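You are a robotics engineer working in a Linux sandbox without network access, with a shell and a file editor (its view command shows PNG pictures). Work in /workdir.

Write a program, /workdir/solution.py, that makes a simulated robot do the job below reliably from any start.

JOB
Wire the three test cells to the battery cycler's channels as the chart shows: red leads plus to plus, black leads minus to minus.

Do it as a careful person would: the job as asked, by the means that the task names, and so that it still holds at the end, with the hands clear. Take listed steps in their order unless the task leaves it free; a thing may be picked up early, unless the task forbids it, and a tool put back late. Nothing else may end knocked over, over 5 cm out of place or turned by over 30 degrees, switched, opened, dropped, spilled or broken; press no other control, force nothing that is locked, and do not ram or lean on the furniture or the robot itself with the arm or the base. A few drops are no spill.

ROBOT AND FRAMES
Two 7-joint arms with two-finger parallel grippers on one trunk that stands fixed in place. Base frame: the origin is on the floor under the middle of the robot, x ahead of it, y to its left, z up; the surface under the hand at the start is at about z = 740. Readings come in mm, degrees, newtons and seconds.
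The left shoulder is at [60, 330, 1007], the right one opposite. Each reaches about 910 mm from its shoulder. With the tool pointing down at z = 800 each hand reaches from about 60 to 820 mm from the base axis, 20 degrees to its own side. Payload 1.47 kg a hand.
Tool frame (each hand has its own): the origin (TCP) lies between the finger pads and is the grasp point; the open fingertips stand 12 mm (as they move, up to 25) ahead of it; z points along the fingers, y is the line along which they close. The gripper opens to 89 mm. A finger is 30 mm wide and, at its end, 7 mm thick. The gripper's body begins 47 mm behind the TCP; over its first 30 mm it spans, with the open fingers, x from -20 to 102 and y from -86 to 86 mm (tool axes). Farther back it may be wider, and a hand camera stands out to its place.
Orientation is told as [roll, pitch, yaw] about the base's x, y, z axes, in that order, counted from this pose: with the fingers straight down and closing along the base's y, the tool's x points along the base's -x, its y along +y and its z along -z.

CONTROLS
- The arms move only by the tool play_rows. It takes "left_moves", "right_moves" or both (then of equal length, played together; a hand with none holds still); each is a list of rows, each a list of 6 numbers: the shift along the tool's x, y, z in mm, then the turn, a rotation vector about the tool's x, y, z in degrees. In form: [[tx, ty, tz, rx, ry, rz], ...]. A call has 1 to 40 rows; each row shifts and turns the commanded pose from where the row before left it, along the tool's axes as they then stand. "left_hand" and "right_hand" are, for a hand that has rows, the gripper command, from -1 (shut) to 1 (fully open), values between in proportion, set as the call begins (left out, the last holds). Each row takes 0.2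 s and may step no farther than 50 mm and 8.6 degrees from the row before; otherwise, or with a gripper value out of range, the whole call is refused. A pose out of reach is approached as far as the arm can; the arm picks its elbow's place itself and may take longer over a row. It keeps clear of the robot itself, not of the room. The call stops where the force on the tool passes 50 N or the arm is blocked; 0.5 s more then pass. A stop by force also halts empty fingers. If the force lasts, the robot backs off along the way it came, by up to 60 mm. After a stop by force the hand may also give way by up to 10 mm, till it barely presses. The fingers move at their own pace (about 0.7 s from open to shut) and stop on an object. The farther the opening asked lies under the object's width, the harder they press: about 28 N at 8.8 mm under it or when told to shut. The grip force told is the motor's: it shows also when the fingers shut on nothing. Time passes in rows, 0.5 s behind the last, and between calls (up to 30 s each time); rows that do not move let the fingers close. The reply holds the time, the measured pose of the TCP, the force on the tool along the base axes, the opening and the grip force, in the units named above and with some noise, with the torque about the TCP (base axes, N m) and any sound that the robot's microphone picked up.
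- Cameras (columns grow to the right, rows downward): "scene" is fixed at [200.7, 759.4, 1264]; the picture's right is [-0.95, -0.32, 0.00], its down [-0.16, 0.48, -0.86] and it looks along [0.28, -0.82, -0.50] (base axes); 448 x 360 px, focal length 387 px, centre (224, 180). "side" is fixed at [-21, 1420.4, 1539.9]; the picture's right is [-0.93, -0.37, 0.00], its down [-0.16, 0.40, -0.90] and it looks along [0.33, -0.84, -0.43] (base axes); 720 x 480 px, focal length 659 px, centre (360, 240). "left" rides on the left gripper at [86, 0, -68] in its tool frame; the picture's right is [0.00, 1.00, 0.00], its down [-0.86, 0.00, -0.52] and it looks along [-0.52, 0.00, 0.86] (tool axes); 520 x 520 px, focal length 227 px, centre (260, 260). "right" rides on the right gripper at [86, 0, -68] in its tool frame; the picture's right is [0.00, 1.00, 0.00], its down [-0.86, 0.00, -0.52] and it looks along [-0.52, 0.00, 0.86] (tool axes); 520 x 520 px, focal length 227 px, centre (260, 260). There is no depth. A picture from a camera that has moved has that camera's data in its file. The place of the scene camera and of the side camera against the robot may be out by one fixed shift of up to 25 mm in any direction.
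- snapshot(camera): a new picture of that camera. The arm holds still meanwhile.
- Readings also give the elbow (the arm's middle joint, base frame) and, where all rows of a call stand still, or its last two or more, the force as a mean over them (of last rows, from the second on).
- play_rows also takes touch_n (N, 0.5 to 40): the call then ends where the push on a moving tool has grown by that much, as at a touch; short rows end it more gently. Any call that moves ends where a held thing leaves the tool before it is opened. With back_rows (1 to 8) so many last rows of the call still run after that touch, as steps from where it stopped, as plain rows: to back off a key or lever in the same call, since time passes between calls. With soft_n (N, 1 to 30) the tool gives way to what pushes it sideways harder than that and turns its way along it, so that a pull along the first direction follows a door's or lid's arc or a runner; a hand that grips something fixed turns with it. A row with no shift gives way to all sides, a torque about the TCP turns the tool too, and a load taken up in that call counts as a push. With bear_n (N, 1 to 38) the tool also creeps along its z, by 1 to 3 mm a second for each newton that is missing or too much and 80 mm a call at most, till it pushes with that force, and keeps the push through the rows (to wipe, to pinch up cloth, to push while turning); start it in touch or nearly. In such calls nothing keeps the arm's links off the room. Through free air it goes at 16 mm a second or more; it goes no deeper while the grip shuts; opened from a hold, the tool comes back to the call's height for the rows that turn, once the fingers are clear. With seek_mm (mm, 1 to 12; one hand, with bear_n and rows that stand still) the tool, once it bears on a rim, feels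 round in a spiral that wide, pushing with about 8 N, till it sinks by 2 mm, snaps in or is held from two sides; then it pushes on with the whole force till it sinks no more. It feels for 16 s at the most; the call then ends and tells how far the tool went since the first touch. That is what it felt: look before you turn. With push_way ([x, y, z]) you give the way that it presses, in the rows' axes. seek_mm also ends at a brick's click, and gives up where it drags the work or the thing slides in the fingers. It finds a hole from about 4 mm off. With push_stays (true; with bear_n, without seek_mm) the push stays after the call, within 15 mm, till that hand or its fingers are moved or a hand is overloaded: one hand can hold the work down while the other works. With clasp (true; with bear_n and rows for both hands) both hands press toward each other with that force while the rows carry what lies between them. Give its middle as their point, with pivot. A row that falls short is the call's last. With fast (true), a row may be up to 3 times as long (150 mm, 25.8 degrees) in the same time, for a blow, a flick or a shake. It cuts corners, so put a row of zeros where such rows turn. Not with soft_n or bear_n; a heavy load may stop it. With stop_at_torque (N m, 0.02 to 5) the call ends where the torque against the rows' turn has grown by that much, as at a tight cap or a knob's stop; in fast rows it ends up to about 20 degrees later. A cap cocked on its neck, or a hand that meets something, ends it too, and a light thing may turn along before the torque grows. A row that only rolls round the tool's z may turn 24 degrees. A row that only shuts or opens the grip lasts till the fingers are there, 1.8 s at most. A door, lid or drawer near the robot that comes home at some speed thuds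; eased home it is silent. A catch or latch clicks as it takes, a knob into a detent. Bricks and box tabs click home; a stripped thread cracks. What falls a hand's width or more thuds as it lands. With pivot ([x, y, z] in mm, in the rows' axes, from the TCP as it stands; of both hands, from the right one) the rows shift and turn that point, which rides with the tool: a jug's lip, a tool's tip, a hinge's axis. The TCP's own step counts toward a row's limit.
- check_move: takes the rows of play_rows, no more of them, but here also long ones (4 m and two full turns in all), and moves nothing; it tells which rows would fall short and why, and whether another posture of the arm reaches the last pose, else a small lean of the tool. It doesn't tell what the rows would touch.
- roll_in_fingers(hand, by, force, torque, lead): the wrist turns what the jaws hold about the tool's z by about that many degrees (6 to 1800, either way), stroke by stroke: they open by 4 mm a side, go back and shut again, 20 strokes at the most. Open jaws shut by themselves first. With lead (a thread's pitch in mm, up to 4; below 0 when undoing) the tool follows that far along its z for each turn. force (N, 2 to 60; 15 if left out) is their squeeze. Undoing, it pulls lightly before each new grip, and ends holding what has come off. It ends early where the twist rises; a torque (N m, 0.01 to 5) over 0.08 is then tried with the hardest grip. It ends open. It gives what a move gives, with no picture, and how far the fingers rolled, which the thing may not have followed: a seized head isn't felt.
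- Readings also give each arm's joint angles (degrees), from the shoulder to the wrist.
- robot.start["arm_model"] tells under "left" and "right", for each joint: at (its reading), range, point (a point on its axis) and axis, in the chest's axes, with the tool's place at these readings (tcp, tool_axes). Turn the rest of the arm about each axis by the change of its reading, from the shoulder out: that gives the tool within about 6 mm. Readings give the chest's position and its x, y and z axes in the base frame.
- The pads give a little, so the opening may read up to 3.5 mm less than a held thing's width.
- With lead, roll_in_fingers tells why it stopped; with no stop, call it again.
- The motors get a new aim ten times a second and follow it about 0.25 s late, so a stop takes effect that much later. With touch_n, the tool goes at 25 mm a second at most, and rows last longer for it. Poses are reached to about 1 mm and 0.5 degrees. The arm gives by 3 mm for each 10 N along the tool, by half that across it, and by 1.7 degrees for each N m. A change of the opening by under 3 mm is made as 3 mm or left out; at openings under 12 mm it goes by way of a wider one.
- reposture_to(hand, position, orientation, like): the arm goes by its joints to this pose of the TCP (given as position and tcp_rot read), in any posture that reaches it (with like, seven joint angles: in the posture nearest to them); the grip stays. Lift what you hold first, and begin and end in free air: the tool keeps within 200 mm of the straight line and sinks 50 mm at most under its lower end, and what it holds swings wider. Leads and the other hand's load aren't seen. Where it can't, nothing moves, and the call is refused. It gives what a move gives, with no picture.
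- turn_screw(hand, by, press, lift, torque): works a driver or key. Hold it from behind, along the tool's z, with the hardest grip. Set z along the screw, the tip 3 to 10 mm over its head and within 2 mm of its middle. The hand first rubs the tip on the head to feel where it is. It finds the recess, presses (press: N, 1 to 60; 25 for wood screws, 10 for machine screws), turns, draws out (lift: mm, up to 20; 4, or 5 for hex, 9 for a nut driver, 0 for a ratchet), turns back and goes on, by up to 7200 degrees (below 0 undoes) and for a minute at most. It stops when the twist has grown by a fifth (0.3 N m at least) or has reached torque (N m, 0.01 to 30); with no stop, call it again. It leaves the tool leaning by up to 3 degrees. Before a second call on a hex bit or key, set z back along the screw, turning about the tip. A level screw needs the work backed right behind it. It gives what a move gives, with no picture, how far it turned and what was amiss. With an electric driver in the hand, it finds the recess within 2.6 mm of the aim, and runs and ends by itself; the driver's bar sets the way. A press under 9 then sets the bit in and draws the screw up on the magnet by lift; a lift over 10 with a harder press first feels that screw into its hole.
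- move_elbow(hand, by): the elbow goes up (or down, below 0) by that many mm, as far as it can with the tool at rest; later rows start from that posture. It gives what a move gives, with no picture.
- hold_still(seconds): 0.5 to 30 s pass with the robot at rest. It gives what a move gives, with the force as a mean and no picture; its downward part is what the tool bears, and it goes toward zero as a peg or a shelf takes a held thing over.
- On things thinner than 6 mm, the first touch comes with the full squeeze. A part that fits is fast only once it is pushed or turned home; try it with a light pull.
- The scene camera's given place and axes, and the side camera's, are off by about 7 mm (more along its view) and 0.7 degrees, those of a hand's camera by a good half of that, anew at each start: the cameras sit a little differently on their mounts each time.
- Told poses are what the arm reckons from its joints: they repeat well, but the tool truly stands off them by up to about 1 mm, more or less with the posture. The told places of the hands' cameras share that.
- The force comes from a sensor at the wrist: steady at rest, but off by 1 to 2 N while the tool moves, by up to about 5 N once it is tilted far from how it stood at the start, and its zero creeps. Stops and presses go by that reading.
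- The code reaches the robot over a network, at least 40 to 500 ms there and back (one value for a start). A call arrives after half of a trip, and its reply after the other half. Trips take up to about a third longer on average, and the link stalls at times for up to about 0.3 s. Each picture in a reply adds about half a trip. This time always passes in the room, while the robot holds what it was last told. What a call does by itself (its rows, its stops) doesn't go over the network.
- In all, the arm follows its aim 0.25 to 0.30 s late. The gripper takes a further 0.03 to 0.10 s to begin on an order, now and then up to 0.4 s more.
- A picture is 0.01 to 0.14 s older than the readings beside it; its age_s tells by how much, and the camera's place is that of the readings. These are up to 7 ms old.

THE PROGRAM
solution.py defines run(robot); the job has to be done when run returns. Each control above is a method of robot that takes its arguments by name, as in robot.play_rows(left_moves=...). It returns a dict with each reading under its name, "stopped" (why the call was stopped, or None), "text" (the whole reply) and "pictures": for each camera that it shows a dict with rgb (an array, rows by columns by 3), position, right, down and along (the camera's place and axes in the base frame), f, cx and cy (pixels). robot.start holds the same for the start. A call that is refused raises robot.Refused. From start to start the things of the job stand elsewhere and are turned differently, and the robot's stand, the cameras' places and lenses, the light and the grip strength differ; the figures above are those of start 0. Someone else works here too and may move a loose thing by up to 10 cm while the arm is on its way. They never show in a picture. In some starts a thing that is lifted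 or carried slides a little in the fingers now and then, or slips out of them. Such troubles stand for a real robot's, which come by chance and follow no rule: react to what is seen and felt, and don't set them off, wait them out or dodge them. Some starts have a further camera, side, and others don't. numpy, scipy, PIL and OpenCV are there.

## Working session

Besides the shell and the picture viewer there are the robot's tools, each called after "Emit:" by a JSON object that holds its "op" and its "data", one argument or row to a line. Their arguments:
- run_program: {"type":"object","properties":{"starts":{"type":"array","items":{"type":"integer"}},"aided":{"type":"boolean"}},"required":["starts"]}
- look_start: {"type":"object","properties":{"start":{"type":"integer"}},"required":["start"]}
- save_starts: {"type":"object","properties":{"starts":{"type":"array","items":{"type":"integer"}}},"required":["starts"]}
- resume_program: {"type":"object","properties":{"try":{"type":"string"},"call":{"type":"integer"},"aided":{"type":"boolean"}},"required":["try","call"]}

Start 0 reads:
time_s: 0.0
left_position: [460.5, 222.6, 1072.0]
left_tcp_rot: [0.0, 0.0, -0.1]
left_contact_force: [0.0, 0.0, 0.0]
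left_moment: [0.0, 0.0, 0.0]
left_width: 88.9
left_gripper_force: 0.1
left_joint angles: [66.2, -18.2, -43.5, 112.5, -12.5, 81.1, -153.9]
left_elbow: [71.0, 394.9, 1296.8]
right_position: [433.9, -160.9, 1040.8]
right_tcp_rot: [0.0, 0.0, -0.1]
right_contact_force: [0.0, 0.0, 0.0]
right_moment: [0.0, 0.0, 0.0]
right_width: 88.9
right_gripper_force: 0.1
right_joint angles: [82.9, -22.2, -49.6, 118.2, -17.2, 77.3, -140.6]
right_elbow: [90.0, -413.0, 1291.0]
chest position: [0.1, -0.0, 1007.1]
chest axes: [[1.0, -0.0002, 0.0], [0.0002, 1.0, 0.0], [0.0, 0.0, 1.0]]
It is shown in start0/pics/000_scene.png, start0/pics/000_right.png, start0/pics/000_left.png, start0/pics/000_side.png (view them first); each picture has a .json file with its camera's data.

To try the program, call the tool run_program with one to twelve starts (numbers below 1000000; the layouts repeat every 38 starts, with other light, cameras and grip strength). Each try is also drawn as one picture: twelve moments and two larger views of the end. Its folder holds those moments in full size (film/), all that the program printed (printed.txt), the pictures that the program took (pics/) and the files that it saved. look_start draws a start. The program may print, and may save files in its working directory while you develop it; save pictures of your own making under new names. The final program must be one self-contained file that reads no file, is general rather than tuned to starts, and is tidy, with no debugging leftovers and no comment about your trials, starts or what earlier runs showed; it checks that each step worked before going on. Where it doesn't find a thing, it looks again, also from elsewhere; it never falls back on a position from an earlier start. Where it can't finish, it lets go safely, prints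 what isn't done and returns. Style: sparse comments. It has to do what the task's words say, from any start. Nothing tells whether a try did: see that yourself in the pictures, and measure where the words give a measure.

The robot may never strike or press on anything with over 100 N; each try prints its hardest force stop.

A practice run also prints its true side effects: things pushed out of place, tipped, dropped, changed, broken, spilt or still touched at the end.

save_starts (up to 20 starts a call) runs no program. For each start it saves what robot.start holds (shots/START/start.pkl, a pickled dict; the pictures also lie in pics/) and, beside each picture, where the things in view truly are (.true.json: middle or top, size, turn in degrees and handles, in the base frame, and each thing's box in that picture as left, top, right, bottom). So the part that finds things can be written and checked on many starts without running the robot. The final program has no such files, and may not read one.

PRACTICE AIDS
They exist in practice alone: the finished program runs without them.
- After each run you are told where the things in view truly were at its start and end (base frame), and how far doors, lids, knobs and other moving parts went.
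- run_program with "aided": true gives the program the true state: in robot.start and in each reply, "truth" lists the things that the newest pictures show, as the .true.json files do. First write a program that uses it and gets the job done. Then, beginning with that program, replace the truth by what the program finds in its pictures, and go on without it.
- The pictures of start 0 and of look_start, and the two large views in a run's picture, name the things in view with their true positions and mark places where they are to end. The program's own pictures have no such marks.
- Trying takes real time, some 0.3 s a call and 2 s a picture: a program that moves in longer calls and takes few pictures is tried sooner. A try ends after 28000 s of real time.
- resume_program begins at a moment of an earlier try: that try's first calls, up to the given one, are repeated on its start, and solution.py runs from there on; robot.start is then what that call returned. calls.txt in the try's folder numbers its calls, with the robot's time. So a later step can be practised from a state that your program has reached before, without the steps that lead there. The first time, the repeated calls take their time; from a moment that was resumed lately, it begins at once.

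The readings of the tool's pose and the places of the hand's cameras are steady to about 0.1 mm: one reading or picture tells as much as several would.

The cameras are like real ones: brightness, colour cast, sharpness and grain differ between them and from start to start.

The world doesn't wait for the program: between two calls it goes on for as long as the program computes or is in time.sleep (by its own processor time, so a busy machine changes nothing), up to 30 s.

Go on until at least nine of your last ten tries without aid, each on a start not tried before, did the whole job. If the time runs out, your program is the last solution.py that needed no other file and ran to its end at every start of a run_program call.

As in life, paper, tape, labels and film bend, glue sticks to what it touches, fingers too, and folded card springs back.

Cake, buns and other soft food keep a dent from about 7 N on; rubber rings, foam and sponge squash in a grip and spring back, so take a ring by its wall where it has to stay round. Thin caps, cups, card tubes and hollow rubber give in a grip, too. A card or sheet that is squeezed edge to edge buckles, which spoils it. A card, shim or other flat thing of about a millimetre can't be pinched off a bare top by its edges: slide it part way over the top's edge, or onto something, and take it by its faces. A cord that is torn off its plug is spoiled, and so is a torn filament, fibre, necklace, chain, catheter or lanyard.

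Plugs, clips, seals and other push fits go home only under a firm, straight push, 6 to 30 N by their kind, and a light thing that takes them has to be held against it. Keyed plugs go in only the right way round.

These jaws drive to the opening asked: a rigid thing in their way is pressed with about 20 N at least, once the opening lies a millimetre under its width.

```bash
cd /workdir; ls -laR . | head -50; for f in start0/pics/*.json; do echo $f; cat $f; echo; done; nproc; free -g; python3 -V; pip list 2>/dev/null
```

```text
.:
total 16
drwxr-xr-x  4 agent agent 4096 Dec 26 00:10 .
drwxr-xr-x 22 root  root  4096 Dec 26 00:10 ..
drwxr-xr-x  2 agent agent 4096 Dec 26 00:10 pics
drwxr-xr-x  3 agent agent 4096 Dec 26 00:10 start0

./pics:
total 8
drwxr-xr-x 2 agent agent 4096 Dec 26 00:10 .
drwxr-xr-x 4 agent agent 4096 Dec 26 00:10 ..

./start0:
total 12
drwxr-xr-x 3 agent agent 4096 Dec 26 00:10 .
drwxr-xr-x 4 agent agent 4096 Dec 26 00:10 ..
drwxr-xr-x 2 agent agent 4096 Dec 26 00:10 pics

./start0/pics:
total 1556
drwxr-xr-x 2 agent agent   4096 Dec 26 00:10 .
drwxr-xr-x 3 agent agent   4096 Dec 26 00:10 ..
-rw-r--r-- 1 agent agent    191 Jan  1  1970 000_left.json
-rw-r--r-- 1 agent agent 384033 Jan  1  1970 000_left.png
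-rw-r--r-- 1 agent agent    196 Jan  1  1970 000_right.json
-rw-r--r-- 1 agent agent 448156 Jan  1  1970 000_right.png
-rw-r--r-- 1 agent agent    194 Jan  1  1970 000_scene.json
-rw-r--r-- 1 agent agent 261237 Jan  1  1970 000_scene.png
-rw-r--r-- 1 agent agent    198 Jan  1  1970 000_side.json
-rw-r--r-- 1 agent agent 468851 Jan  1  1970 000_side.png
start0/pics/000_left.json
{"position": [373.7, 223.0, 1141.3], "right": [0.0023, 1.0, 0.0], "down": [0.8562, -0.0019, 0.5166], "along": [0.5166, -0.0012, -0.8562], "f": 226.6, "cx": 260.0, "cy": 260.0, "age_s": 0.034}
start0/pics/000_right.json
{"position": [347.0, -160.2, 1108.2], "right": [0.0025, 1.0, -0.0005], "down": [0.8562, -0.0018, 0.5167], "along": [0.5167, -0.0017, -0.8562], "f": 226.6, "cx": 260.0, "cy": 260.0, "age_s": 0.036}
start0/pics/000_scene.json
{"position": [200.7, 759.4, 1264.0], "right": [-0.9467, -0.3221, 0.0], "down": [-0.1616, 0.4751, -0.865], "along": [0.2786, -0.8189, -0.5018], "f": 387.1, "cx": 224.0, "cy": 180.0, "age_s": 0.1}
start0/pics/000_side.json
{"position": [-21.0, 1420.4, 1539.9], "right": [-0.9301, -0.3674, 0.0], "down": [-0.1566, 0.3963, -0.9047], "along": [0.3324, -0.8414, -0.4261], "f": 659.4, "cx": 360.0, "cy": 240.0, "age_s": 0.107}
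2
               total        used        free      shared  buff/cache   available
Mem:               3           0           3           0           0           3
Swap:              0           0           0
Python 3.13.15
```

View /workdir/start0/pics/000_scene.png

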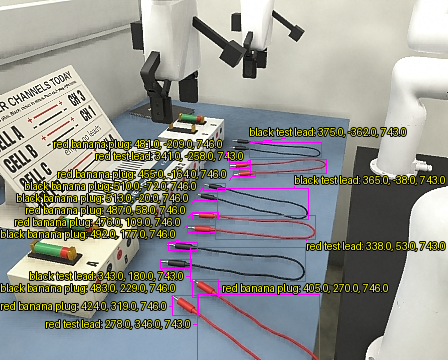

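View /workdir/start0/pics/000_right.png

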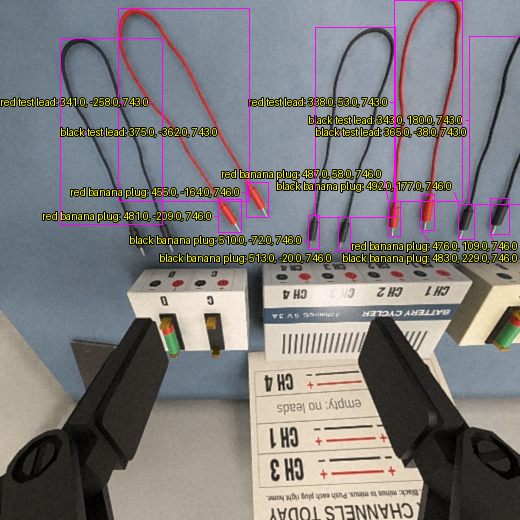

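View /workdir/start0/pics/000_left.png

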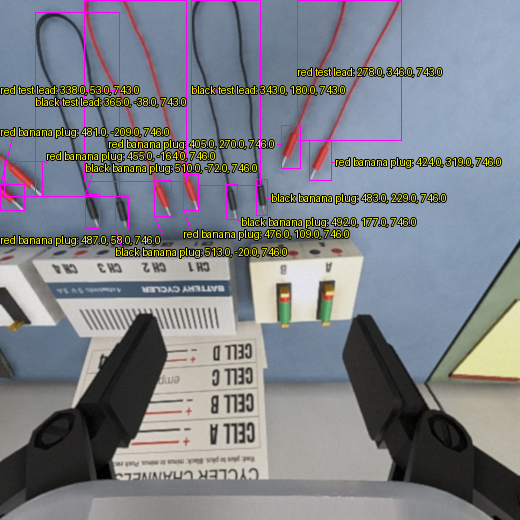

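View /workdir/start0/pics/000_side.png

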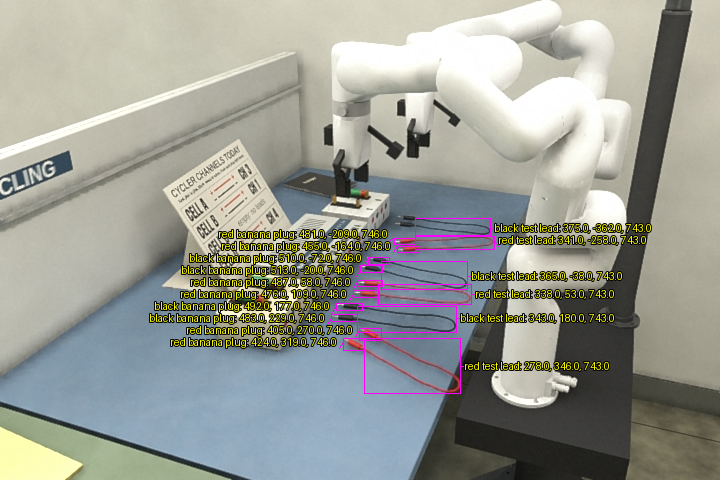

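Emit:
{"op": "save_starts", "data": {
  "starts": [0,1,2,3,4,5,6,7,8,9,10,11,12,13,14,15,16,17,18,19]
}}

```text
shots/0: start.pkl, pics/000_scene.true.json, pics/000_right.true.json, pics/000_left.true.json, pics/000_side.true.json
shots/1: start.pkl, pics/000_scene.true.json, pics/000_right.true.json, pics/000_left.true.json, pics/000_side.true.json
shots/2: start.pkl, pics/000_scene.true.json, pics/000_right.true.json, pics/000_left.true.json, pics/000_side.true.json
shots/3: start.pkl, pics/000_scene.true.json, pics/000_right.true.json, pics/000_left.true.json, pics/000_side.true.json
shots/4: start.pkl, pics/000_scene.true.json, pics/000_right.true.json, pics/000_left.true.json, pics/000_side.true.json
shots/5: start.pkl, pics/000_scene.true.json, pics/000_right.true.json, pics/000_left.true.json, pics/000_side.true.json
shots/6: start.pkl, pics/000_scene.true.json, pics/000_right.true.json, pics/000_left.true.json, pics/000_side.true.json
shots/7: start.pkl, pics/000_scene.true.json, pics/000_right.true.json, pics/000_left.true.json, pics/000_side.true.json
shots/8: start.pkl, pics/000_scene.true.json, pics/000_right.true.json, pics/000_left.true.json, pics/000_side.true.json
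shots/9: start.pkl, pics/000_scene.true.json, pics/000_right.true.json, pics/000_left.true.json, pics/000_side.true.json
shots/10: start.pkl, pics/000_scene.true.json, pics/000_right.true.json, pics/000_left.true.json, pics/000_side.true.json
shots/11: start.pkl, pics/000_scene.true.json, pics/000_right.true.json, pics/000_left.true.json, pics/000_side.true.json
shots/12: start.pkl, pics/000_scene.true.json, pics/000_right.true.json, pics/000_left.true.json, pics/000_side.true.json
shots/13: start.pkl, pics/000_scene.true.json, pics/000_right.true.json, pics/000_left.true.json, pics/000_side.true.json
shots/14: start.pkl, pics/000_scene.true.json, pics/000_right.true.json, pics/000_left.true.json, pics/000_side.true.json
shots/15: start.pkl, pics/000_scene.true.json, pics/000_right.true.json, pics/000_left.true.json, pics/000_side.true.json
shots/16: start.pkl, pics/000_scene.true.json, pics/000_right.true.json, pics/000_left.true.json, pics/000_side.true.json
shots/17: start.pkl, pics/000_scene.true.json, pics/000_right.true.json, pics/000_left.true.json, pics/000_side.true.json
shots/18: start.pkl, pics/000_scene.true.json, pics/000_right.true.json, pics/000_left.true.json, pics/000_side.true.json
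shots/19: start.pkl, pics/000_scene.true.json, pics/000_right.true.json, pics/000_left.true.json, pics/000_side.true.json
```

```bash
cd /workdir; ls -R shots/0; for f in shots/0/pics/*.true.json; do echo $f; cat $f; echo; done; python3 -c "
import pickle
d=pickle.load(open('shots/0/start.pkl','rb'))
for k,v in d.items():
    if k=='pictures':
        for c,p in v.items(): print(c,{a:(b if a!='rgb' else b.shape) for a,b in p.items()})
    else: print(k,v)
"; python3 -c "import cv2,scipy,numpy,PIL;print(cv2.__version__,scipy.__version__,numpy.__version__,PIL.__version__)"; python3 -c "import matplotlib" ; python3 -c "import torch"; python3 -c "import sklearn"; fc-list | head; which gcc g++ cc
```

```text
shots/0:
pics
start.pkl

shots/0/pics:
000_left.json
000_left.png
000_left.true.json
000_right.json
000_right.png
000_right.true.json
000_scene.json
000_scene.png
000_scene.true.json
000_side.json
000_side.png
000_side.true.json
shots/0/pics/000_left.true.json
{"time_s": 0.0, "things": [{"name": "red test lead", "centre": [278.0, 346.0, 743.0], "corners": [[396.0, 329.0, 746.0], [191.0, 396.0, 742.0], [182.0, 361.0, 742.0], [378.0, 280.0, 746.0]], "top_z": 746.0, "box": [297, 0, 401, 140]}, {"name": "red banana plug", "centre": [424.0, 319.0, 746.0], "size": [13.0, 13.0, 62.0], "yaw": -111.0, "tilt": 90, "foot_top_z": [740.0, 753.0], "box": [309, 140, 331, 180]}, {"name": "red banana plug", "centre": [405.0, 270.0, 746.0], "size": [13.0, 13.0, 62.0], "yaw": -111.0, "tilt": 90, "foot_top_z": [740.0, 753.0], "box": [281, 125, 300, 168]}, {"name": "black test lead", "centre": [343.0, 180.0, 743.0], "corners": [[463.0, 173.0, 746.0], [455.0, 224.0, 746.0], [242.0, 186.0, 742.0], [253.0, 145.0, 742.0]], "top_z": 746.0, "box": [191, 0, 260, 185]}, {"name": "black banana plug",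 "centre": [483.0, 229.0, 746.0], "size": [13.0, 13.0, 62.0], "yaw": -81.0, "tilt": 90, "foot_top_z": [740.0, 753.0], "box": [256, 179, 267, 215]}, {"name": "black banana plug", "centre": [492.0, 177.0, 746.0], "size": [13.0, 13.0, 62.0], "yaw": -81.0, "tilt": 90, "foot_top_z": [740.0, 753.0], "box": [226, 184, 237, 219]}, {"name": "red test lead", "centre": [338.0, 53.0, 743.0], "corners": [[458.0, 52.0, 746.0], [448.0, 103.0, 746.0], [238.0, 49.0, 742.0], [249.0, 15.0, 742.0]], "top_z": 746.0, "box": [84, 0, 186, 181]}, {"name": "red banana plug", "centre": [476.0, 109.0, 746.0], "size": [13.0, 13.0, 62.0], "yaw": -78.0, "tilt": 90, "foot_top_z": [740.0, 753.0], "box": [183, 174, 198, 210]}, {"name": "red banana plug", "centre": [487.0, 58.0, 746.0], "size": [13.0, 13.0, 62.0], "yaw": -78.0, "tilt": 90, "foot_top_z": [740.0, 753.0], "box": [154, 180, 171, 216]}, {"name": "black test lead", "centre": [365.0, -38.0, 743.0], "corners": [[484.0, -19.0, 746.0], [269.0, -10.0, 742.0], [270.0, -52.0, 742.0], [481.0, -71.0, 746.0]], "top_z": 746.0, "box": [35, 12, 119, 196]}, {"name": "black banana plug", "centre": [513.0, -20.0, 746.0], "size": [13.0, 13.0, 62.0], "yaw": -93.0, "tilt": 90, "foot_top_z": [740.0, 753.0], "box": [115, 196, 128, 229]}, {"name": "black banana plug", "centre": [510.0, -72.0, 746.0], "size": [13.0, 13.0, 62.0], "yaw": -93.0, "tilt": 90, "foot_top_z": [740.0, 753.0], "box": [85, 194, 99, 228]}, {"name": "red test lead", "centre": [341.0, -258.0, 743.0], "corners": [[456.0, -223.0, 746.0], [430.0, -178.0, 746.0], [247.0, -292.0, 742.0], [268.0, -321.0, 742.0]], "top_z": 746.0}, {"name": "red banana plug", "centre": [455.0, -164.0, 746.0], "size": [13.0, 13.0, 62.0], "yaw": -61.0, "tilt": 90, "foot_top_z": [740.0, 753.0], "box": [4, 161, 42, 196]}, {"name":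 "red banana plug", "centre": [481.0, -209.0, 746.0], "size": [13.0, 13.0, 62.0], "yaw": -61.0, "tilt": 90, "foot_top_z": [740.0, 753.0], "box": [0, 184, 24, 210]}, {"name": "black test lead", "centre": [375.0, -362.0, 743.0], "corners": [[495.0, -374.0, 746.0], [488.0, -322.0, 746.0], [274.0, -352.0, 742.0], [283.0, -393.0, 742.0]], "top_z": 746.0}]}
shots/0/pics/000_right.true.json
{"time_s": 0.0, "things": [{"name": "red test lead", "centre": [278.0, 346.0, 743.0], "corners": [[396.0, 329.0, 746.0], [191.0, 396.0, 742.0], [182.0, 361.0, 742.0], [378.0, 280.0, 746.0]], "top_z": 746.0}, {"name": "red banana plug", "centre": [424.0, 319.0, 746.0], "size": [13.0, 13.0, 62.0], "yaw": -111.0, "tilt": 90, "foot_top_z": [740.0, 753.0]}, {"name": "red banana plug", "centre": [405.0, 270.0, 746.0], "size": [13.0, 13.0, 62.0], "yaw": -111.0, "tilt": 90, "foot_top_z": [740.0, 753.0]}, {"name": "black test lead", "centre": [343.0, 180.0, 743.0], "corners": [[463.0, 173.0, 746.0], [455.0, 224.0, 746.0], [242.0, 186.0, 742.0], [253.0, 145.0, 742.0]], "top_z": 746.0, "box": [469, 36, 520, 204]}, {"name": "black banana plug", "centre": [483.0, 229.0, 746.0], "size": [13.0, 13.0, 62.0], "yaw": -81.0, "tilt": 90, "foot_top_z": [740.0, 753.0], "box": [490, 198, 509, 234]}, {"name": "black banana plug", "centre": [492.0, 177.0, 746.0], "size": [13.0, 13.0, 62.0], "yaw": -81.0, "tilt": 90, "foot_top_z": [740.0, 753.0], "box": [458, 204, 474, 239]}, {"name": "red test lead", "centre": [338.0, 53.0, 743.0], "corners": [[458.0, 52.0, 746.0], [448.0, 103.0, 746.0], [238.0, 49.0, 742.0], [249.0, 15.0, 742.0]], "top_z": 746.0, "box": [394, 0, 462, 201]}, {"name": "red banana plug", "centre": [476.0, 109.0, 746.0], "size": [13.0, 13.0, 62.0], "yaw": -78.0, "tilt": 90, "foot_top_z": [740.0, 753.0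], "box": [421, 194, 434, 230]}, {"name": "red banana plug", "centre": [487.0, 58.0, 746.0], "size": [13.0, 13.0, 62.0], "yaw": -78.0, "tilt": 90, "foot_top_z": [740.0, 753.0], "box": [388, 201, 400, 236]}, {"name": "black test lead", "centre": [365.0, -38.0, 743.0], "corners": [[484.0, -19.0, 746.0], [269.0, -10.0, 742.0], [270.0, -52.0, 742.0], [481.0, -71.0, 746.0]], "top_z": 746.0, "box": [315, 27, 395, 217]}, {"name": "black banana plug", "centre": [513.0, -20.0, 746.0], "size": [13.0, 13.0, 62.0], "yaw": -93.0, "tilt": 90, "foot_top_z": [740.0, 753.0], "box": [338, 217, 350, 250]}, {"name": "black banana plug", "centre": [510.0, -72.0, 746.0], "size": [13.0, 13.0, 62.0], "yaw": -93.0, "tilt": 90, "foot_top_z": [740.0, 753.0], "box": [308, 215, 319, 249]}, {"name": "red test lead", "centre": [341.0, -258.0, 743.0], "corners": [[456.0, -223.0, 746.0], [430.0, -178.0, 746.0], [247.0, -292.0, 742.0], [268.0, -321.0, 742.0]], "top_z": 746.0, "box": [118, 8, 249, 201]}, {"name": "red banana plug", "centre": [455.0, -164.0, 746.0], "size": [13.0, 13.0, 62.0], "yaw": -61.0, "tilt": 90, "foot_top_z": [740.0, 753.0], "box": [246, 182, 268, 217]}, {"name": "red banana plug", "centre": [481.0, -209.0, 746.0], "size": [13.0, 13.0, 62.0], "yaw": -61.0, "tilt": 90, "foot_top_z": [740.0, 753.0], "box": [218, 199, 241, 232]}, {"name": "black test lead", "centre": [375.0, -362.0, 743.0], "corners": [[495.0, -374.0, 746.0], [488.0, -322.0, 746.0], [274.0, -352.0, 742.0], [283.0, -393.0, 742.0]], "top_z": 746.0, "box": [60, 38, 162, 224]}]}
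shots/0/pics/000_scene.true.json
{"time_s": 0.0, "things": [{"name": "red test lead", "centre": [278.0, 346.0, 743.0], "corners": [[396.0, 329.0, 746.0], [191.0, 396.0, 742.0], [182.0, 361.0, 742.0], [378.0, 280.0, 746.0]], "top_z": 746.0, "box": [197, 294, 319, 360]}, {"name": "red banana plug", "centre": [424.0, 319.0, 746.0], "size": [13.0, 13.0, 62.0], "yaw": -111.0, "tilt": 90, "foot_top_z": [740.0, 753.0], "box": [172, 295, 198, 315]}, {"name": "red banana plug", "centre": [405.0, 270.0, 746.0], "size": [13.0, 13.0, 62.0], "yaw": -111.0, "tilt": 90, "foot_top_z": [740.0, 753.0], "box": [192, 279, 218, 297]}, {"name": "black test lead", "centre": [343.0, 180.0, 743.0], "corners": [[463.0, 173.0, 746.0], [455.0, 224.0, 746.0], [242.0, 186.0, 742.0], [253.0, 145.0, 742.0]], "top_z": 746.0, "box": [190, 247, 305, 281]}, {"name": "black banana plug", "centre": [483.0, 229.0, 746.0], "size": [13.0, 13.0, 62.0], "yaw": -81.0, "tilt": 90, "foot_top_z": [740.0, 753.0], "box": [160, 259, 191, 268]}, {"name": "black banana plug", "centre": [492.0, 177.0, 746.0], "size": [13.0, 13.0, 62.0], "yaw": -81.0, "tilt": 90, "foot_top_z": [740.0, 753.0], "box": [168, 242, 197, 250]}, {"name": "red test lead", "centre": [338.0, 53.0, 743.0], "corners": [[458.0, 52.0, 746.0], [448.0, 103.0, 746.0], [238.0, 49.0, 742.0], [249.0, 15.0, 742.0]], "top_z": 746.0, "box": [215, 215, 315, 239]}, {"name": "red banana plug", "centre": [476.0, 109.0, 746.0], "size": [13.0, 13.0, 62.0], "yaw": -78.0, "tilt": 90, "foot_top_z": [740.0, 753.0], "box": [187, 225, 215, 232]}, {"name": "red banana plug", "centre": [487.0, 58.0, 746.0], "size": [13.0, 13.0, 62.0], "yaw": -78.0, "tilt": 90, "foot_top_z": [740.0, 753.0], "box": [192, 212, 218, 219]}, {"name": "black test lead", "centre": [365.0, -38.0, 743.0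], "corners": [[484.0, -19.0, 746.0], [269.0, -10.0, 742.0], [270.0, -52.0, 742.0], [481.0, -71.0, 746.0]], "top_z": 746.0, "box": [217, 188, 308, 219]}, {"name": "black banana plug", "centre": [513.0, -20.0, 746.0], "size": [13.0, 13.0, 62.0], "yaw": -93.0, "tilt": 90, "foot_top_z": [740.0, 753.0], "box": [195, 193, 217, 200]}, {"name": "black banana plug", "centre": [510.0, -72.0, 746.0], "size": [13.0, 13.0, 62.0], "yaw": -93.0, "tilt": 90, "foot_top_z": [740.0, 753.0], "box": [203, 183, 225, 190]}, {"name": "red test lead", "centre": [341.0, -258.0, 743.0], "corners": [[456.0, -223.0, 746.0], [430.0, -178.0, 746.0], [247.0, -292.0, 742.0], [268.0, -321.0, 742.0]], "top_z": 746.0, "box": [250, 159, 326, 173]}, {"name": "red banana plug", "centre": [455.0, -164.0, 746.0], "size": [13.0, 13.0, 62.0], "yaw": -61.0, "tilt": 90, "foot_top_z": [740.0, 753.0], "box": [233, 171, 255, 176]}, {"name": "red banana plug", "centre": [481.0, -209.0, 746.0], "size": [13.0, 13.0, 62.0], "yaw": -61.0, "tilt": 90, "foot_top_z": [740.0, 753.0], "box": [229, 162, 250, 168]}, {"name": "black test lead", "centre": [375.0, -362.0, 743.0], "corners": [[495.0, -374.0, 746.0], [488.0, -322.0, 746.0], [274.0, -352.0, 742.0], [283.0, -393.0, 742.0]], "top_z": 746.0, "box": [249, 142, 321, 157]}]}
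shots/0/pics/000_side.true.json
{"time_s": 0.0, "things": [{"name": "red test lead", "centre": [278.0, 346.0, 743.0], "corners": [[396.0, 329.0, 746.0], [191.0, 396.0, 742.0], [182.0, 361.0, 742.0], [378.0, 280.0, 746.0]], "top_z": 746.0, "box": [364, 338, 460, 393]}, {"name": "red banana plug", "centre": [424.0, 319.0, 746.0], "size": [13.0, 13.0, 62.0], "yaw": -111.0, "tilt": 90, "foot_top_z": [740.0, 753.0], "box": [343, 338, 364, 350]}, {"name": "red banana plug", "centre": [405.0, 270.0, 746.0], "size": [13.0, 13.0, 62.0], "yaw": -111.0, "tilt": 90, "foot_top_z": [740.0, 753.0], "box": [359, 328, 381, 340]}, {"name": "black test lead", "centre": [343.0, 180.0, 743.0], "corners": [[463.0, 173.0, 746.0], [455.0, 224.0, 746.0], [242.0, 186.0, 742.0], [253.0, 145.0, 742.0]], "top_z": 746.0, "box": [357, 306, 456, 332]}, {"name": "black banana plug", "centre": [483.0, 229.0, 746.0], "size": [13.0, 13.0, 62.0], "yaw": -81.0, "tilt": 90, "foot_top_z": [740.0, 753.0], "box": [331, 314, 357, 321]}, {"name": "black banana plug", "centre": [492.0, 177.0, 746.0], "size": [13.0, 13.0, 62.0], "yaw": -81.0, "tilt": 90, "foot_top_z": [740.0, 753.0], "box": [336, 303, 362, 310]}, {"name": "red test lead", "centre": [338.0, 53.0, 743.0], "corners": [[458.0, 52.0, 746.0], [448.0, 103.0, 746.0], [238.0, 49.0, 742.0], [249.0, 15.0, 742.0]], "top_z": 746.0, "box": [378, 284, 471, 304]}, {"name": "red banana plug", "centre": [476.0, 109.0, 746.0], "size": [13.0, 13.0, 62.0], "yaw": -78.0, "tilt": 90, "foot_top_z": [740.0, 753.0], "box": [353, 290, 379, 297]}, {"name": "red banana plug", "centre": [487.0, 58.0, 746.0], "size": [13.0, 13.0, 62.0], "yaw": -78.0, "tilt": 90, "foot_top_z": [740.0, 753.0], "box": [357, 280, 382, 286]}, {"name": "black test lead", "centre": [365.0, -38.0, 743.0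], "corners": [[484.0, -19.0, 746.0], [269.0, -10.0, 742.0], [270.0, -52.0, 742.0], [481.0, -71.0, 746.0]], "top_z": 746.0, "box": [381, 261, 467, 289]}, {"name": "black banana plug", "centre": [513.0, -20.0, 746.0], "size": [13.0, 13.0, 62.0], "yaw": -93.0, "tilt": 90, "foot_top_z": [740.0, 753.0], "box": [360, 265, 382, 272]}, {"name": "black banana plug", "centre": [510.0, -72.0, 746.0], "size": [13.0, 13.0, 62.0], "yaw": -93.0, "tilt": 90, "foot_top_z": [740.0, 753.0], "box": [368, 257, 389, 264]}, {"name": "red test lead", "centre": [341.0, -258.0, 743.0], "corners": [[456.0, -223.0, 746.0], [430.0, -178.0, 746.0], [247.0, -292.0, 742.0], [268.0, -321.0, 742.0]], "top_z": 746.0, "box": [415, 236, 494, 249]}, {"name": "red banana plug", "centre": [455.0, -164.0, 746.0], "size": [13.0, 13.0, 62.0], "yaw": -61.0, "tilt": 90, "foot_top_z": [740.0, 753.0], "box": [397, 246, 419, 252]}, {"name": "red banana plug", "centre": [481.0, -209.0, 746.0], "size": [13.0, 13.0, 62.0], "yaw": -61.0, "tilt": 90, "foot_top_z": [740.0, 753.0], "box": [394, 238, 415, 244]}, {"name": "black test lead", "centre": [375.0, -362.0, 743.0], "corners": [[495.0, -374.0, 746.0], [488.0, -322.0, 746.0], [274.0, -352.0, 742.0], [283.0, -393.0, 742.0]], "top_z": 746.0, "box": [415, 218, 490, 235]}]}
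stopped None
text time_s: 0.0
left_position: [460.5, 222.6, 1072.0]
left_tcp_rot: [0.0, 0.0, -0.1]
left_contact_force: [0.0, 0.0, 0.0]
left_moment: [0.0, 0.0, 0.0]
left_width: 88.9
left_gripper_force: 0.1
left_joint angles: [66.2, -18.2, -43.5, 112.5, -12.5, 81.1, -153.9]
left_elbow: [71.0, 394.9, 1296.8]
right_position: [433.9, -160.9, 1040.8]
right_tcp_rot: [0.0, 0.0, -0.1]
right_contact_force: [0.0, 0.0, 0.0]
right_moment: [0.0, 0.0, 0.0]
right_width: 88.9
right_gripper_force: 0.1
right_joint angles: [82.9, -22.2, -49.6, 118.2, -17.2, 77.3, -140.6]
right_elbow: [90.0, -413.0, 1291.0]
chest position: [0.1, -0.0, 1007.1]
chest axes: [[1.0, -0.0002, 0.0], [0.0002, 1.0, 0.0], [0.0, 0.0, 1.0]]
time_s 0.0
left_position [460.5, 222.6, 1072.0]
left_tcp_rot [0.0, 0.0, -0.1]
left_contact_force [0.0, 0.0, 0.0]
left_moment [0.0, 0.0, 0.0]
left_width 88.9
left_gripper_force 0.1
left_joint angles [66.2, -18.2, -43.5, 112.5, -12.5, 81.1, -153.9]
left_elbow [71.0, 394.9, 1296.8]
right_position [433.9, -160.9, 1040.8]
right_tcp_rot [0.0, 0.0, -0.1]
right_contact_force [0.0, 0.0, 0.0]
right_moment [0.0, 0.0, 0.0]
right_width 88.9
right_gripper_force 0.1
right_joint angles [82.9, -22.2, -49.6, 118.2, -17.2, 77.3, -140.6]
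right_elbow [90.0, -413.0, 1291.0]
chest position [0.1, -0.0, 1007.1]
chest axes [[1.0, -0.0002, 0.0], [0.0002, 1.0, 0.0], [0.0, 0.0, 1.0]]
scene {'position': array([ 200.7,  759.4, 1264. ]), 'right': array([-0.9467, -0.3221,  0.    ]), 'down': array([-0.1616,  0.4751, -0.865 ]), 'along': array([ 0.2786, -0.8189, -0.5018]), 'f': 387.1, 'cx': 224.0, 'cy': 180.0, 'age_s': 0.1, 'rgb': (360, 448, 3)}
right {'position': array([ 347. , -160.2, 1108.2]), 'right': array([ 2.5e-03,  1.0e+00, -5.0e-04]), 'down': array([ 0.8562, -0.0018,  0.5167]), 'along': array([ 0.5167, -0.0017, -0.8562]), 'f': 226.6, 'cx': 260.0, 'cy': 260.0, 'age_s': 0.036, 'rgb': (520, 520, 3)}
left {'position': array([ 373.7,  223. , 1141.3]), 'right': array([0.0023, 1.    , 0.    ]), 'down': array([ 0.8562, -0.0019,  0.5166]), 'along': array([ 0.5166, -0.0012, -0.8562]), 'f': 226.6, 'cx': 260.0, 'cy': 260.0, 'age_s': 0.034, 'rgb': (520, 520, 3)}
side {'position': array([ -21. , 1420.4, 1539.9]), 'right': array([-0.9301, -0.3674,  0.    ]), 'down': array([-0.1566,  0.3963, -0.9047]), 'along': array([ 0.3324, -0.8414, -0.4261]), 'f': 659.4, 'cx': 360.0, 'cy': 240.0, 'age_s': 0.107, 'rgb': (480, 720, 3)}
arm_model {'left': {'at': [66.19, -18.2, -43.49, 112.55, -12.54, 81.12, -153.93], 'range': [[-175.0, 175.0], [-116.0, 118.0], [-175.0, 175.0], [-3.0, 181.0], [-175.0, 175.0], [-95.0, 178.0], [-175.0, 175.0]], 'point': [[60.0, 330.0, 0.0], [60.0, 330.0, 0.0], [23.1, 413.7, 278.3], [70.7, 395.2, 290.2], [392.4, 256.1, 311.9], [392.4, 256.1, 311.9], [460.6, 222.6, 214.8]], 'axis': [[0.0, 0.0, -1.0], [0.9149, 0.4037, 0.0], [0.1261, -0.2858, -0.95], [0.3997, 0.8911, -0.215], [-0.8869, 0.4352, 0.155], [0.4405, 0.8978, -0.0005], [0.0008, 0.0001, 1.0]], 'slides': [False, False, False, False, False, False, False], 'tcp':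 [460.5, 222.6, 65.0], 'tool_axes': [[-1.0, 0.0011, 0.0008], [0.0011, 1.0, -0.0001], [-0.0008, -0.0001, -1.0]]}, 'right': {'at': [82.87, -22.17, -49.63, 118.15, -17.16, 77.26, -140.59], 'range': [[-175.0, 175.0], [-116.0, 118.0], [-175.0, 175.0], [-3.0, 181.0], [-175.0, 175.0], [-95.0, 178.0], [-175.0, 175.0]], 'point': [[60.0, -330.0, 0.0], [60.0, -330.0, 0.0], [46.3, -439.7, 271.3], [89.9, -413.4, 284.2], [375.4, -209.0, 280.6], [375.4, -209.0, 280.6], [434.1, -160.9, 183.5]], 'axis': [[0.0, 0.0, 1.0], [-0.9923, 0.1241, 0.0], [-0.0468, -0.3744, 0.9261], [-0.5552, 0.7805, 0.2874], [0.7543, 0.6181, -0.2214], [-0.6339, 0.7734, -0.0003], [-0.0005, -0.0008, -1.0]], 'slides': [False, False, False, False, False, False, False], 'tcp': [434.0, -161.0, 33.7], 'tool_axes': [[-1.0, 0.0012, 0.0005], [0.0012, 1.0, -0.0008], [-0.0005, -0.0008, -1.0]]}}
4.12.0 1.16.1 2.3.5 12.3.0Traceback (most recent call last):
  File "<string>", line 1, in <module>
    import matplotlib
ModuleNotFoundError: No module named 'matplotlib'
Traceback (most recent call last):
  File "<string>", line 1, in <module>
    import torch
ModuleNotFoundError: No module named 'torch'
Traceback (most recent call last):
  File "<string>", line 1, in <module>
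    import sklearn
ModuleNotFoundError: No module named 'sklearn'
bash: fc-list: command not found
which: no gcc in (/usr/local/sbin:/usr/local/bin:/usr/sbin:/usr/bin:/sbin:/bin)
which: no g++ in (/usr/local/sbin:/usr/local/bin:/usr/sbin:/usr/bin:/sbin:/bin)
which: no cc in (/usr/local/sbin:/usr/local/bin:/usr/sbin:/usr/bin:/sbin:/bin)
```

```bash
cd /workdir; mkdir -p dev view; cat > dev/mont.py <<'E'
import sys,pickle,numpy as np,cv2
def load(s): return pickle.load(open(f'/workdir/shots/{s}/start.pkl','rb'))
def mont(ims,cols):
    h=max(i.shape[0] for i in ims);w=max(i.shape[1] for i in ims)
    rows=(len(ims)+cols-1)//cols
    o=np.zeros((rows*h,cols*w,3),np.uint8)
    for k,i in enumerate(ims):
        if i.ndim==2:i=np.dstack([i]*3)
        o[k//cols*h:k//cols*h+i.shape[0],k%cols*w:k%cols*w+i.shape[1]]=i
    return o
def save(n,rgb): cv2.imwrite('/workdir/view/'+n+'.png',rgb[...,::-1] if rgb.ndim==3 else rgb)
E
python3 -c "
import sys;sys.path.insert(0,'dev')
from mont import *
for a in range(0,20,3):
    ims=[]
    for c in ['left','right','scene']:
      for s in range(a,min(a+3,20)):
        d=load(s);im=d['pictures'][c]['rgb']
        ims.append(im[::-1,::-1] if c!='scene' else im)
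    save(f'm{a}',mont(ims,min(3,20-a)))
for s in range(20):
    d=load(s);print(s,list(d['pictures']),d['left_position'],d['right_position'],d['left_tcp_rot'],d['chest position'],[ (round(p['f'],1)) for p in d['pictures'].values()], d['pictures']['scene']['position'])
"
```

```text
0 ['scene', 'right', 'left', 'side'] [460.5, 222.6, 1072.0] [433.9, -160.9, 1040.8] [0.0, 0.0, -0.1] [0.1, -0.0, 1007.1] [387.1, 226.6, 226.6, 659.4] [ 200.7  759.4 1264. ]
1 ['scene', 'right', 'left', 'side'] [432.8, 164.0, 1055.0] [434.2, -243.8, 1049.8] [0.1, 0.0, 0.0] [0.1, 0.1, 1006.8] [437.3, 226.6, 226.6, 659.4] [ 140.3  717.4 1197.4]
2 ['scene', 'right', 'left', 'side'] [497.3, 435.4, 1047.9] [449.5, -111.0, 1042.5] [-0.2, 0.0, 0.0] [-0.0, -0.1, 1006.8] [435.5, 226.6, 226.6, 659.4] [ 160.1  893.2 1064.4]
3 ['scene', 'right', 'left', 'side'] [364.3, 143.0, 1108.6] [363.2, -145.4, 1118.0] [0.0, 0.0, -0.1] [0.0, -0.1, 1007.0] [405.7, 226.6, 226.6, 659.4] [ 191.   761.  1083.8]
4 ['scene', 'right', 'left', 'side'] [454.3, 88.1, 1047.2] [376.5, -269.5, 1093.3] [-0.1, 0.0, 0.0] [0.0, 0.0, 1006.7] [433.4, 226.6, 226.6, 659.4] [  45.6  698.2 1129. ]
5 ['scene', 'right', 'left', 'side'] [433.4, 162.9, 1013.4] [423.9, -185.4, 1044.2] [-0.1, -0.1, 0.0] [0.1, -0.1, 1007.0] [372.6, 226.6, 226.6, 659.4] [ 262.5  747.3 1227.3]
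6 ['scene', 'right', 'left', 'side'] [399.1, 234.6, 1085.5] [386.8, -63.2, 1110.1] [0.0, 0.0, 0.0] [0.1, 0.2, 1006.8] [369.5, 226.6, 226.6, 659.4] [ 231.5  763.1 1477.3]
7 ['scene', 'right', 'left', 'side'] [444.1, 129.6, 1043.6] [478.1, -237.6, 1013.4] [0.0, 0.0, 0.0] [-0.0, -0.1, 1007.1] [411.3, 226.6, 226.6, 659.4] [  76.4  608.4 1368.1]
8 ['scene', 'right', 'left', 'side'] [432.0, 166.1, 1023.2] [378.1, -102.5, 1084.6] [0.0, -0.1, 0.0] [-0.2, -0.0, 1006.9] [402.0, 226.6, 226.6, 659.4] [ 189.4  798.5 1125. ]
9 ['scene', 'right', 'left', 'side'] [372.6, 122.5, 1079.6] [416.6, -201.0, 1027.1] [0.0, 0.1, 0.1] [0.1, -0.1, 1007.2] [420.2, 226.6, 226.6, 659.4] [ 265.2  689.7 1365.1]
10 ['scene', 'right', 'left', 'side'] [437.7, 150.7, 1052.7] [368.2, -134.7, 1104.2] [0.0, 0.0, 0.0] [0.1, -0.2, 1007.0] [424.4, 226.6, 226.6, 659.4] [ 194.9  842.8 1096.4]
11 ['scene', 'right', 'left', 'side'] [377.8, 101.1, 1113.6] [356.2, -295.3, 1095.1] [-0.1, 0.1, 0.0] [0.0, 0.0, 1007.1] [418.1, 226.6, 226.6, 659.4] [ 268.3  553.  1469.9]
12 ['scene', 'right', 'left', 'side'] [441.4, 138.9, 1020.4] [413.5, -207.4, 1029.8] [0.0, 0.1, -0.1] [0.1, -0.0, 1006.9] [411.5, 226.6, 226.6, 659.4] [ 178.9  712.1 1249.5]
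13 ['scene', 'right', 'left', 'side'] [369.1, 130.2, 1108.4] [403.7, -225.9, 1058.6] [0.0, 0.0, 0.0] [0.0, 0.0, 1007.1] [388.9, 226.6, 226.6, 659.4] [ 179.6  714.4 1200.9]
14 ['scene', 'right', 'left', 'side'] [363.9, 143.9, 1089.1] [437.5, -152.8, 1041.3] [0.1, 0.1, -0.2] [0.2, 0.0, 1007.0] [494.5, 226.6, 226.6, 659.4] [ 120.  1071.9 1360.7]
15 ['scene', 'right', 'left', 'side'] [343.5, 187.8, 1111.7] [385.3, -71.5, 1102.9] [0.0, 0.0, 0.0] [-0.1, 0.1, 1007.0] [420.5, 226.6, 226.6, 659.4] [ 305.1  770.2 1408.6]
16 ['scene', 'right', 'left', 'side'] [375.8, 109.9, 1075.6] [392.5, -245.8, 1056.6] [0.0, 0.0, 0.0] [0.3, 0.0, 1006.9] [381.7, 226.6, 226.6, 659.4] [ 307.6  733.2 1351.5]
17 ['scene', 'right', 'left', 'side'] [381.4, 88.0, 1067.7] [406.2, -221.8, 1065.6] [0.0, 0.0, 0.0] [-0.2, -0.1, 1007.0] [367.3, 226.6, 226.6, 659.4] [ 292.1  736.3 1192.4]
18 ['scene', 'right', 'left', 'side'] [383.4, 258.4, 1118.3] [380.1, -92.4, 1067.9] [0.0, 0.1, 0.0] [0.1, -0.1, 1007.2] [455.0, 226.6, 226.6, 659.4] [  72.6  832.7 1129. ]
19 ['scene', 'right', 'left', 'side'] [428.3, 176.1, 1052.8] [434.0, -161.5, 1031.0] [0.0, 0.0, 0.0] [-0.2, -0.2, 1007.1] [376.5, 226.6, 226.6, 659.4] [ 112.5  644.2 1434.8]
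```

View /workdir/view/m0.png

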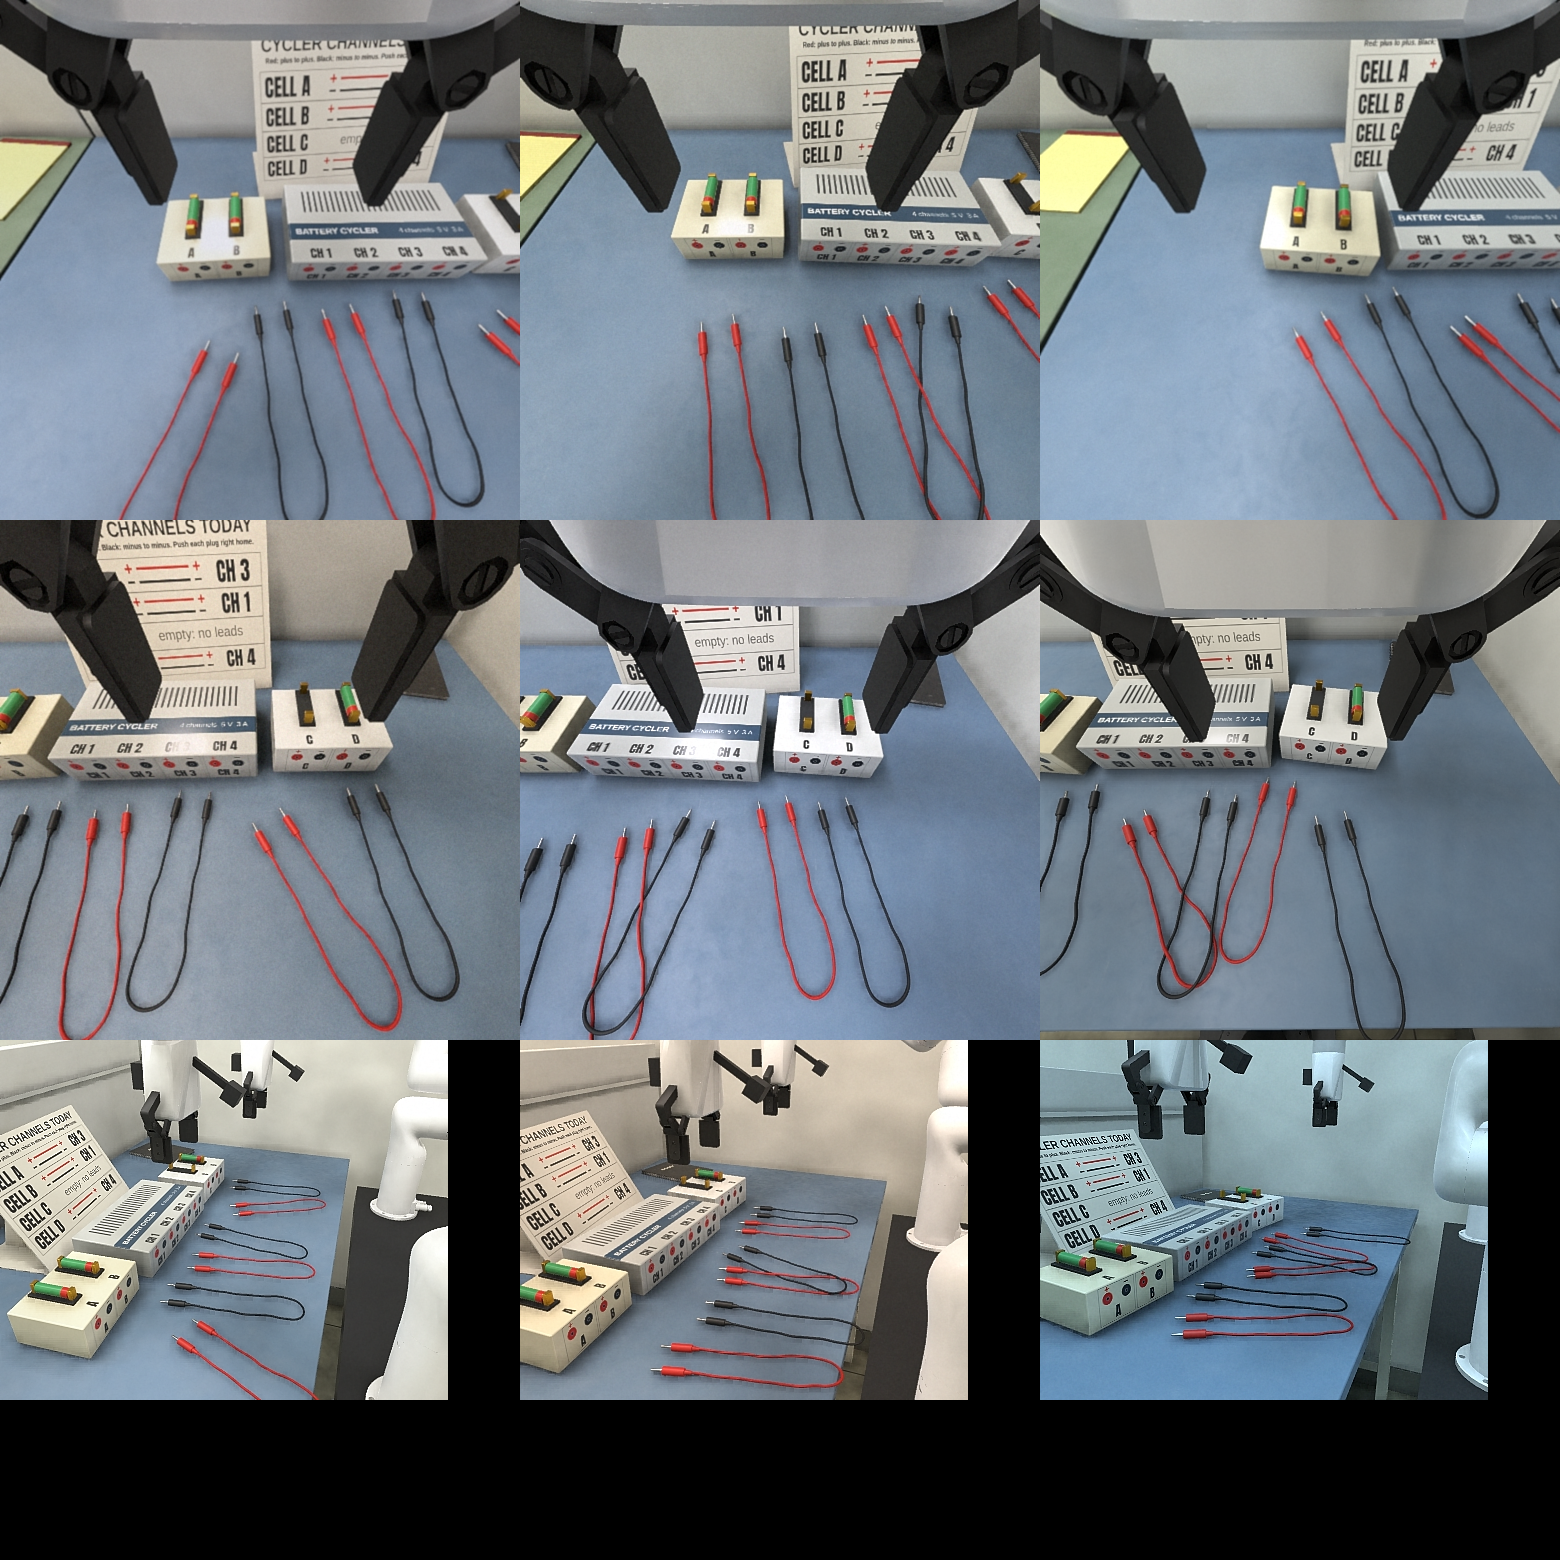

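```bash
cd /workdir; python3 -c "
import sys;sys.path.insert(0,'dev')
from mont import *
ims=[]
for s in range(20):
    d=load(s);im=d['pictures']['side']['rgb'][100:420,100:560]
    ims.append(im)
save('side',mont(ims,4))
from scipy.spatial.transform import Rotation as R
for s in range(20):
    d=load(s)
    for h in ['left','right']:
        p=d['pictures'][h];R0=np.diag([-1,1,-1.]);Rt=R.from_euler('xyz',d[h+'_tcp_rot'],degrees=True).as_matrix()@R0
        print(s,h,np.round(Rt.T@(p['position']-d[h+'_position']),1),np.round(Rt.T@p['along'],3),np.round(Rt.T@p['right'],3),p['rgb'].shape)
"
```

```text
0 left [ 86.8   0.2 -69.3] [-0.517 -0.     0.856] [-0.001  1.     0.   ] (520, 520, 3)
0 right [ 86.9   0.5 -67.4] [-0.517 -0.001  0.856] [-0.001  1.     0.   ] (520, 520, 3)
1 left [ 86.8  -0.4 -69.6] [-0.516 -0.     0.857] [-0.001  1.     0.   ] (520, 520, 3)
1 right [ 87.7  -0.9 -67.5] [-0.516  0.001  0.856] [ 0.001  1.    -0.001] (520, 520, 3)
2 left [ 86.1  -0.5 -69.5] [-0.516  0.     0.857] [0.001 1.    0.   ] (520, 520, 3)
2 right [ 85.9  -1.  -67.4] [-0.517  0.001  0.856] [ 0.     1.    -0.001] (520, 520, 3)
3 left [ 87.2  -0.2 -69.6] [-0.517  0.     0.856] [0.001 1.    0.   ] (520, 520, 3)
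3 right [ 87.6  -0.1 -67.7] [-0.516  0.001  0.856] [ 0.001  1.    -0.001] (520, 520, 3)
4 left [ 87.3   0.4 -69.3] [-0.516  0.001  0.857] [0.002 1.    0.   ] (520, 520, 3)
4 right [ 87.6   0.6 -67.5] [-0.515  0.001  0.857] [0.003 1.    0.001] (520, 520, 3)
5 left [ 86.    0.6 -69.4] [-0.518  0.001  0.856] [ 0.     1.    -0.001] (520, 520, 3)
5 right [ 86.    0.8 -67.7] [-0.519  0.001  0.855] [ 0.001  1.    -0.001] (520, 520, 3)
6 left [ 87.1  -0.5 -69.4] [-0.516 -0.001  0.856] [0.001 1.    0.001] (520, 520, 3)
6 right [ 87.   -1.  -67.4] [-0.515 -0.     0.857] [0.001 1.    0.   ] (520, 520, 3)
7 left [ 86.5   0.7 -69.5] [-0.517 -0.001  0.856] [0.001 1.    0.002] (520, 520, 3)
7 right [ 86.5   1.  -67.6] [-0.517 -0.001  0.856] [-0.001  1.     0.   ] (520, 520, 3)
8 left [ 86.2   0.3 -69.3] [-0.517 -0.001  0.856] [-0.001  1.     0.001] (520, 520, 3)
8 right [ 86.    0.7 -67.5] [-0.517 -0.001  0.856] [-0.  1.  0.] (520, 520, 3)
9 left [ 85.9  -0.5 -69.8] [-0.518  0.001  0.855] [ 0.001  1.    -0.001] (520, 520, 3)
9 right [ 85.5  -0.5 -67.4] [-0.518  0.001  0.856] [-0.001  1.    -0.001] (520, 520, 3)
10 left [ 86.    0.3 -69.3] [-0.518  0.     0.855] [-0.002  1.    -0.002] (520, 520, 3)
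10 right [ 85.4   0.6 -67.6] [-0.518 -0.     0.855] [-0.002  1.    -0.001] (520, 520, 3)
11 left [ 86.6  -0.6 -69.6] [-0.519 -0.001  0.854] [-0.     1.     0.001] (520, 520, 3)
11 right [ 86.8  -1.1 -67.5] [-0.518 -0.002  0.855] [-0.     1.     0.002] (520, 520, 3)
12 left [ 86.8  -0.5 -69. ] [-0.518 -0.001  0.855] [-0.     1.     0.001] (520, 520, 3)
12 right [ 86.5  -1.  -67.5] [-0.517 -0.001  0.856] [-0.001  1.     0.001] (520, 520, 3)
13 left [ 86.    0.3 -69.1] [-0.516 -0.     0.856] [-0.001  1.    -0.   ] (520, 520, 3)
13 right [ 85.7   0.5 -67.8] [-0.517  0.     0.856] [-0.  1. -0.] (520, 520, 3)
14 left [ 86.3   0.6 -69.2] [-0.518  0.001  0.856] [ 0.001  1.    -0.001] (520, 520, 3)
14 right [ 86.8   0.7 -67.5] [-0.517  0.002  0.856] [ 0.001  1.    -0.003] (520, 520, 3)
15 left [ 87.2  -0.2 -69.7] [-0.516  0.     0.856] [0.002 1.    0.001] (520, 520, 3)
15 right [ 87.6  -0.2 -67.5] [-0.516  0.001  0.857] [0.003 1.    0.001] (520, 520, 3)
16 left [ 86.4   0.5 -69. ] [-0.518  0.     0.855] [0. 1. 0.] (520, 520, 3)
16 right [ 86.1   1.1 -67.5] [-0.518 -0.     0.855] [0.001 1.    0.001] (520, 520, 3)
17 left [ 86.5   0.6 -69.3] [-0.517 -0.     0.856] [0.    1.    0.001] (520, 520, 3)
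17 right [ 86.2   1.  -67.3] [-0.517  0.     0.856] [0.001 1.    0.   ] (520, 520, 3)
18 left [ 86.2   0.6 -69.4] [-0.516  0.     0.856] [-0.     1.    -0.001] (520, 520, 3)
18 right [ 86.5   1.2 -67.4] [-0.516  0.001  0.856] [-0.001  1.    -0.002] (520, 520, 3)
19 left [ 86.7  -0.7 -68.9] [-0.516  0.001  0.857] [ 0.001  1.    -0.001] (520, 520, 3)
19 right [ 86.3  -0.8 -67.6] [-0.516  0.002  0.857] [ 0.001  1.    -0.001] (520, 520, 3)
```

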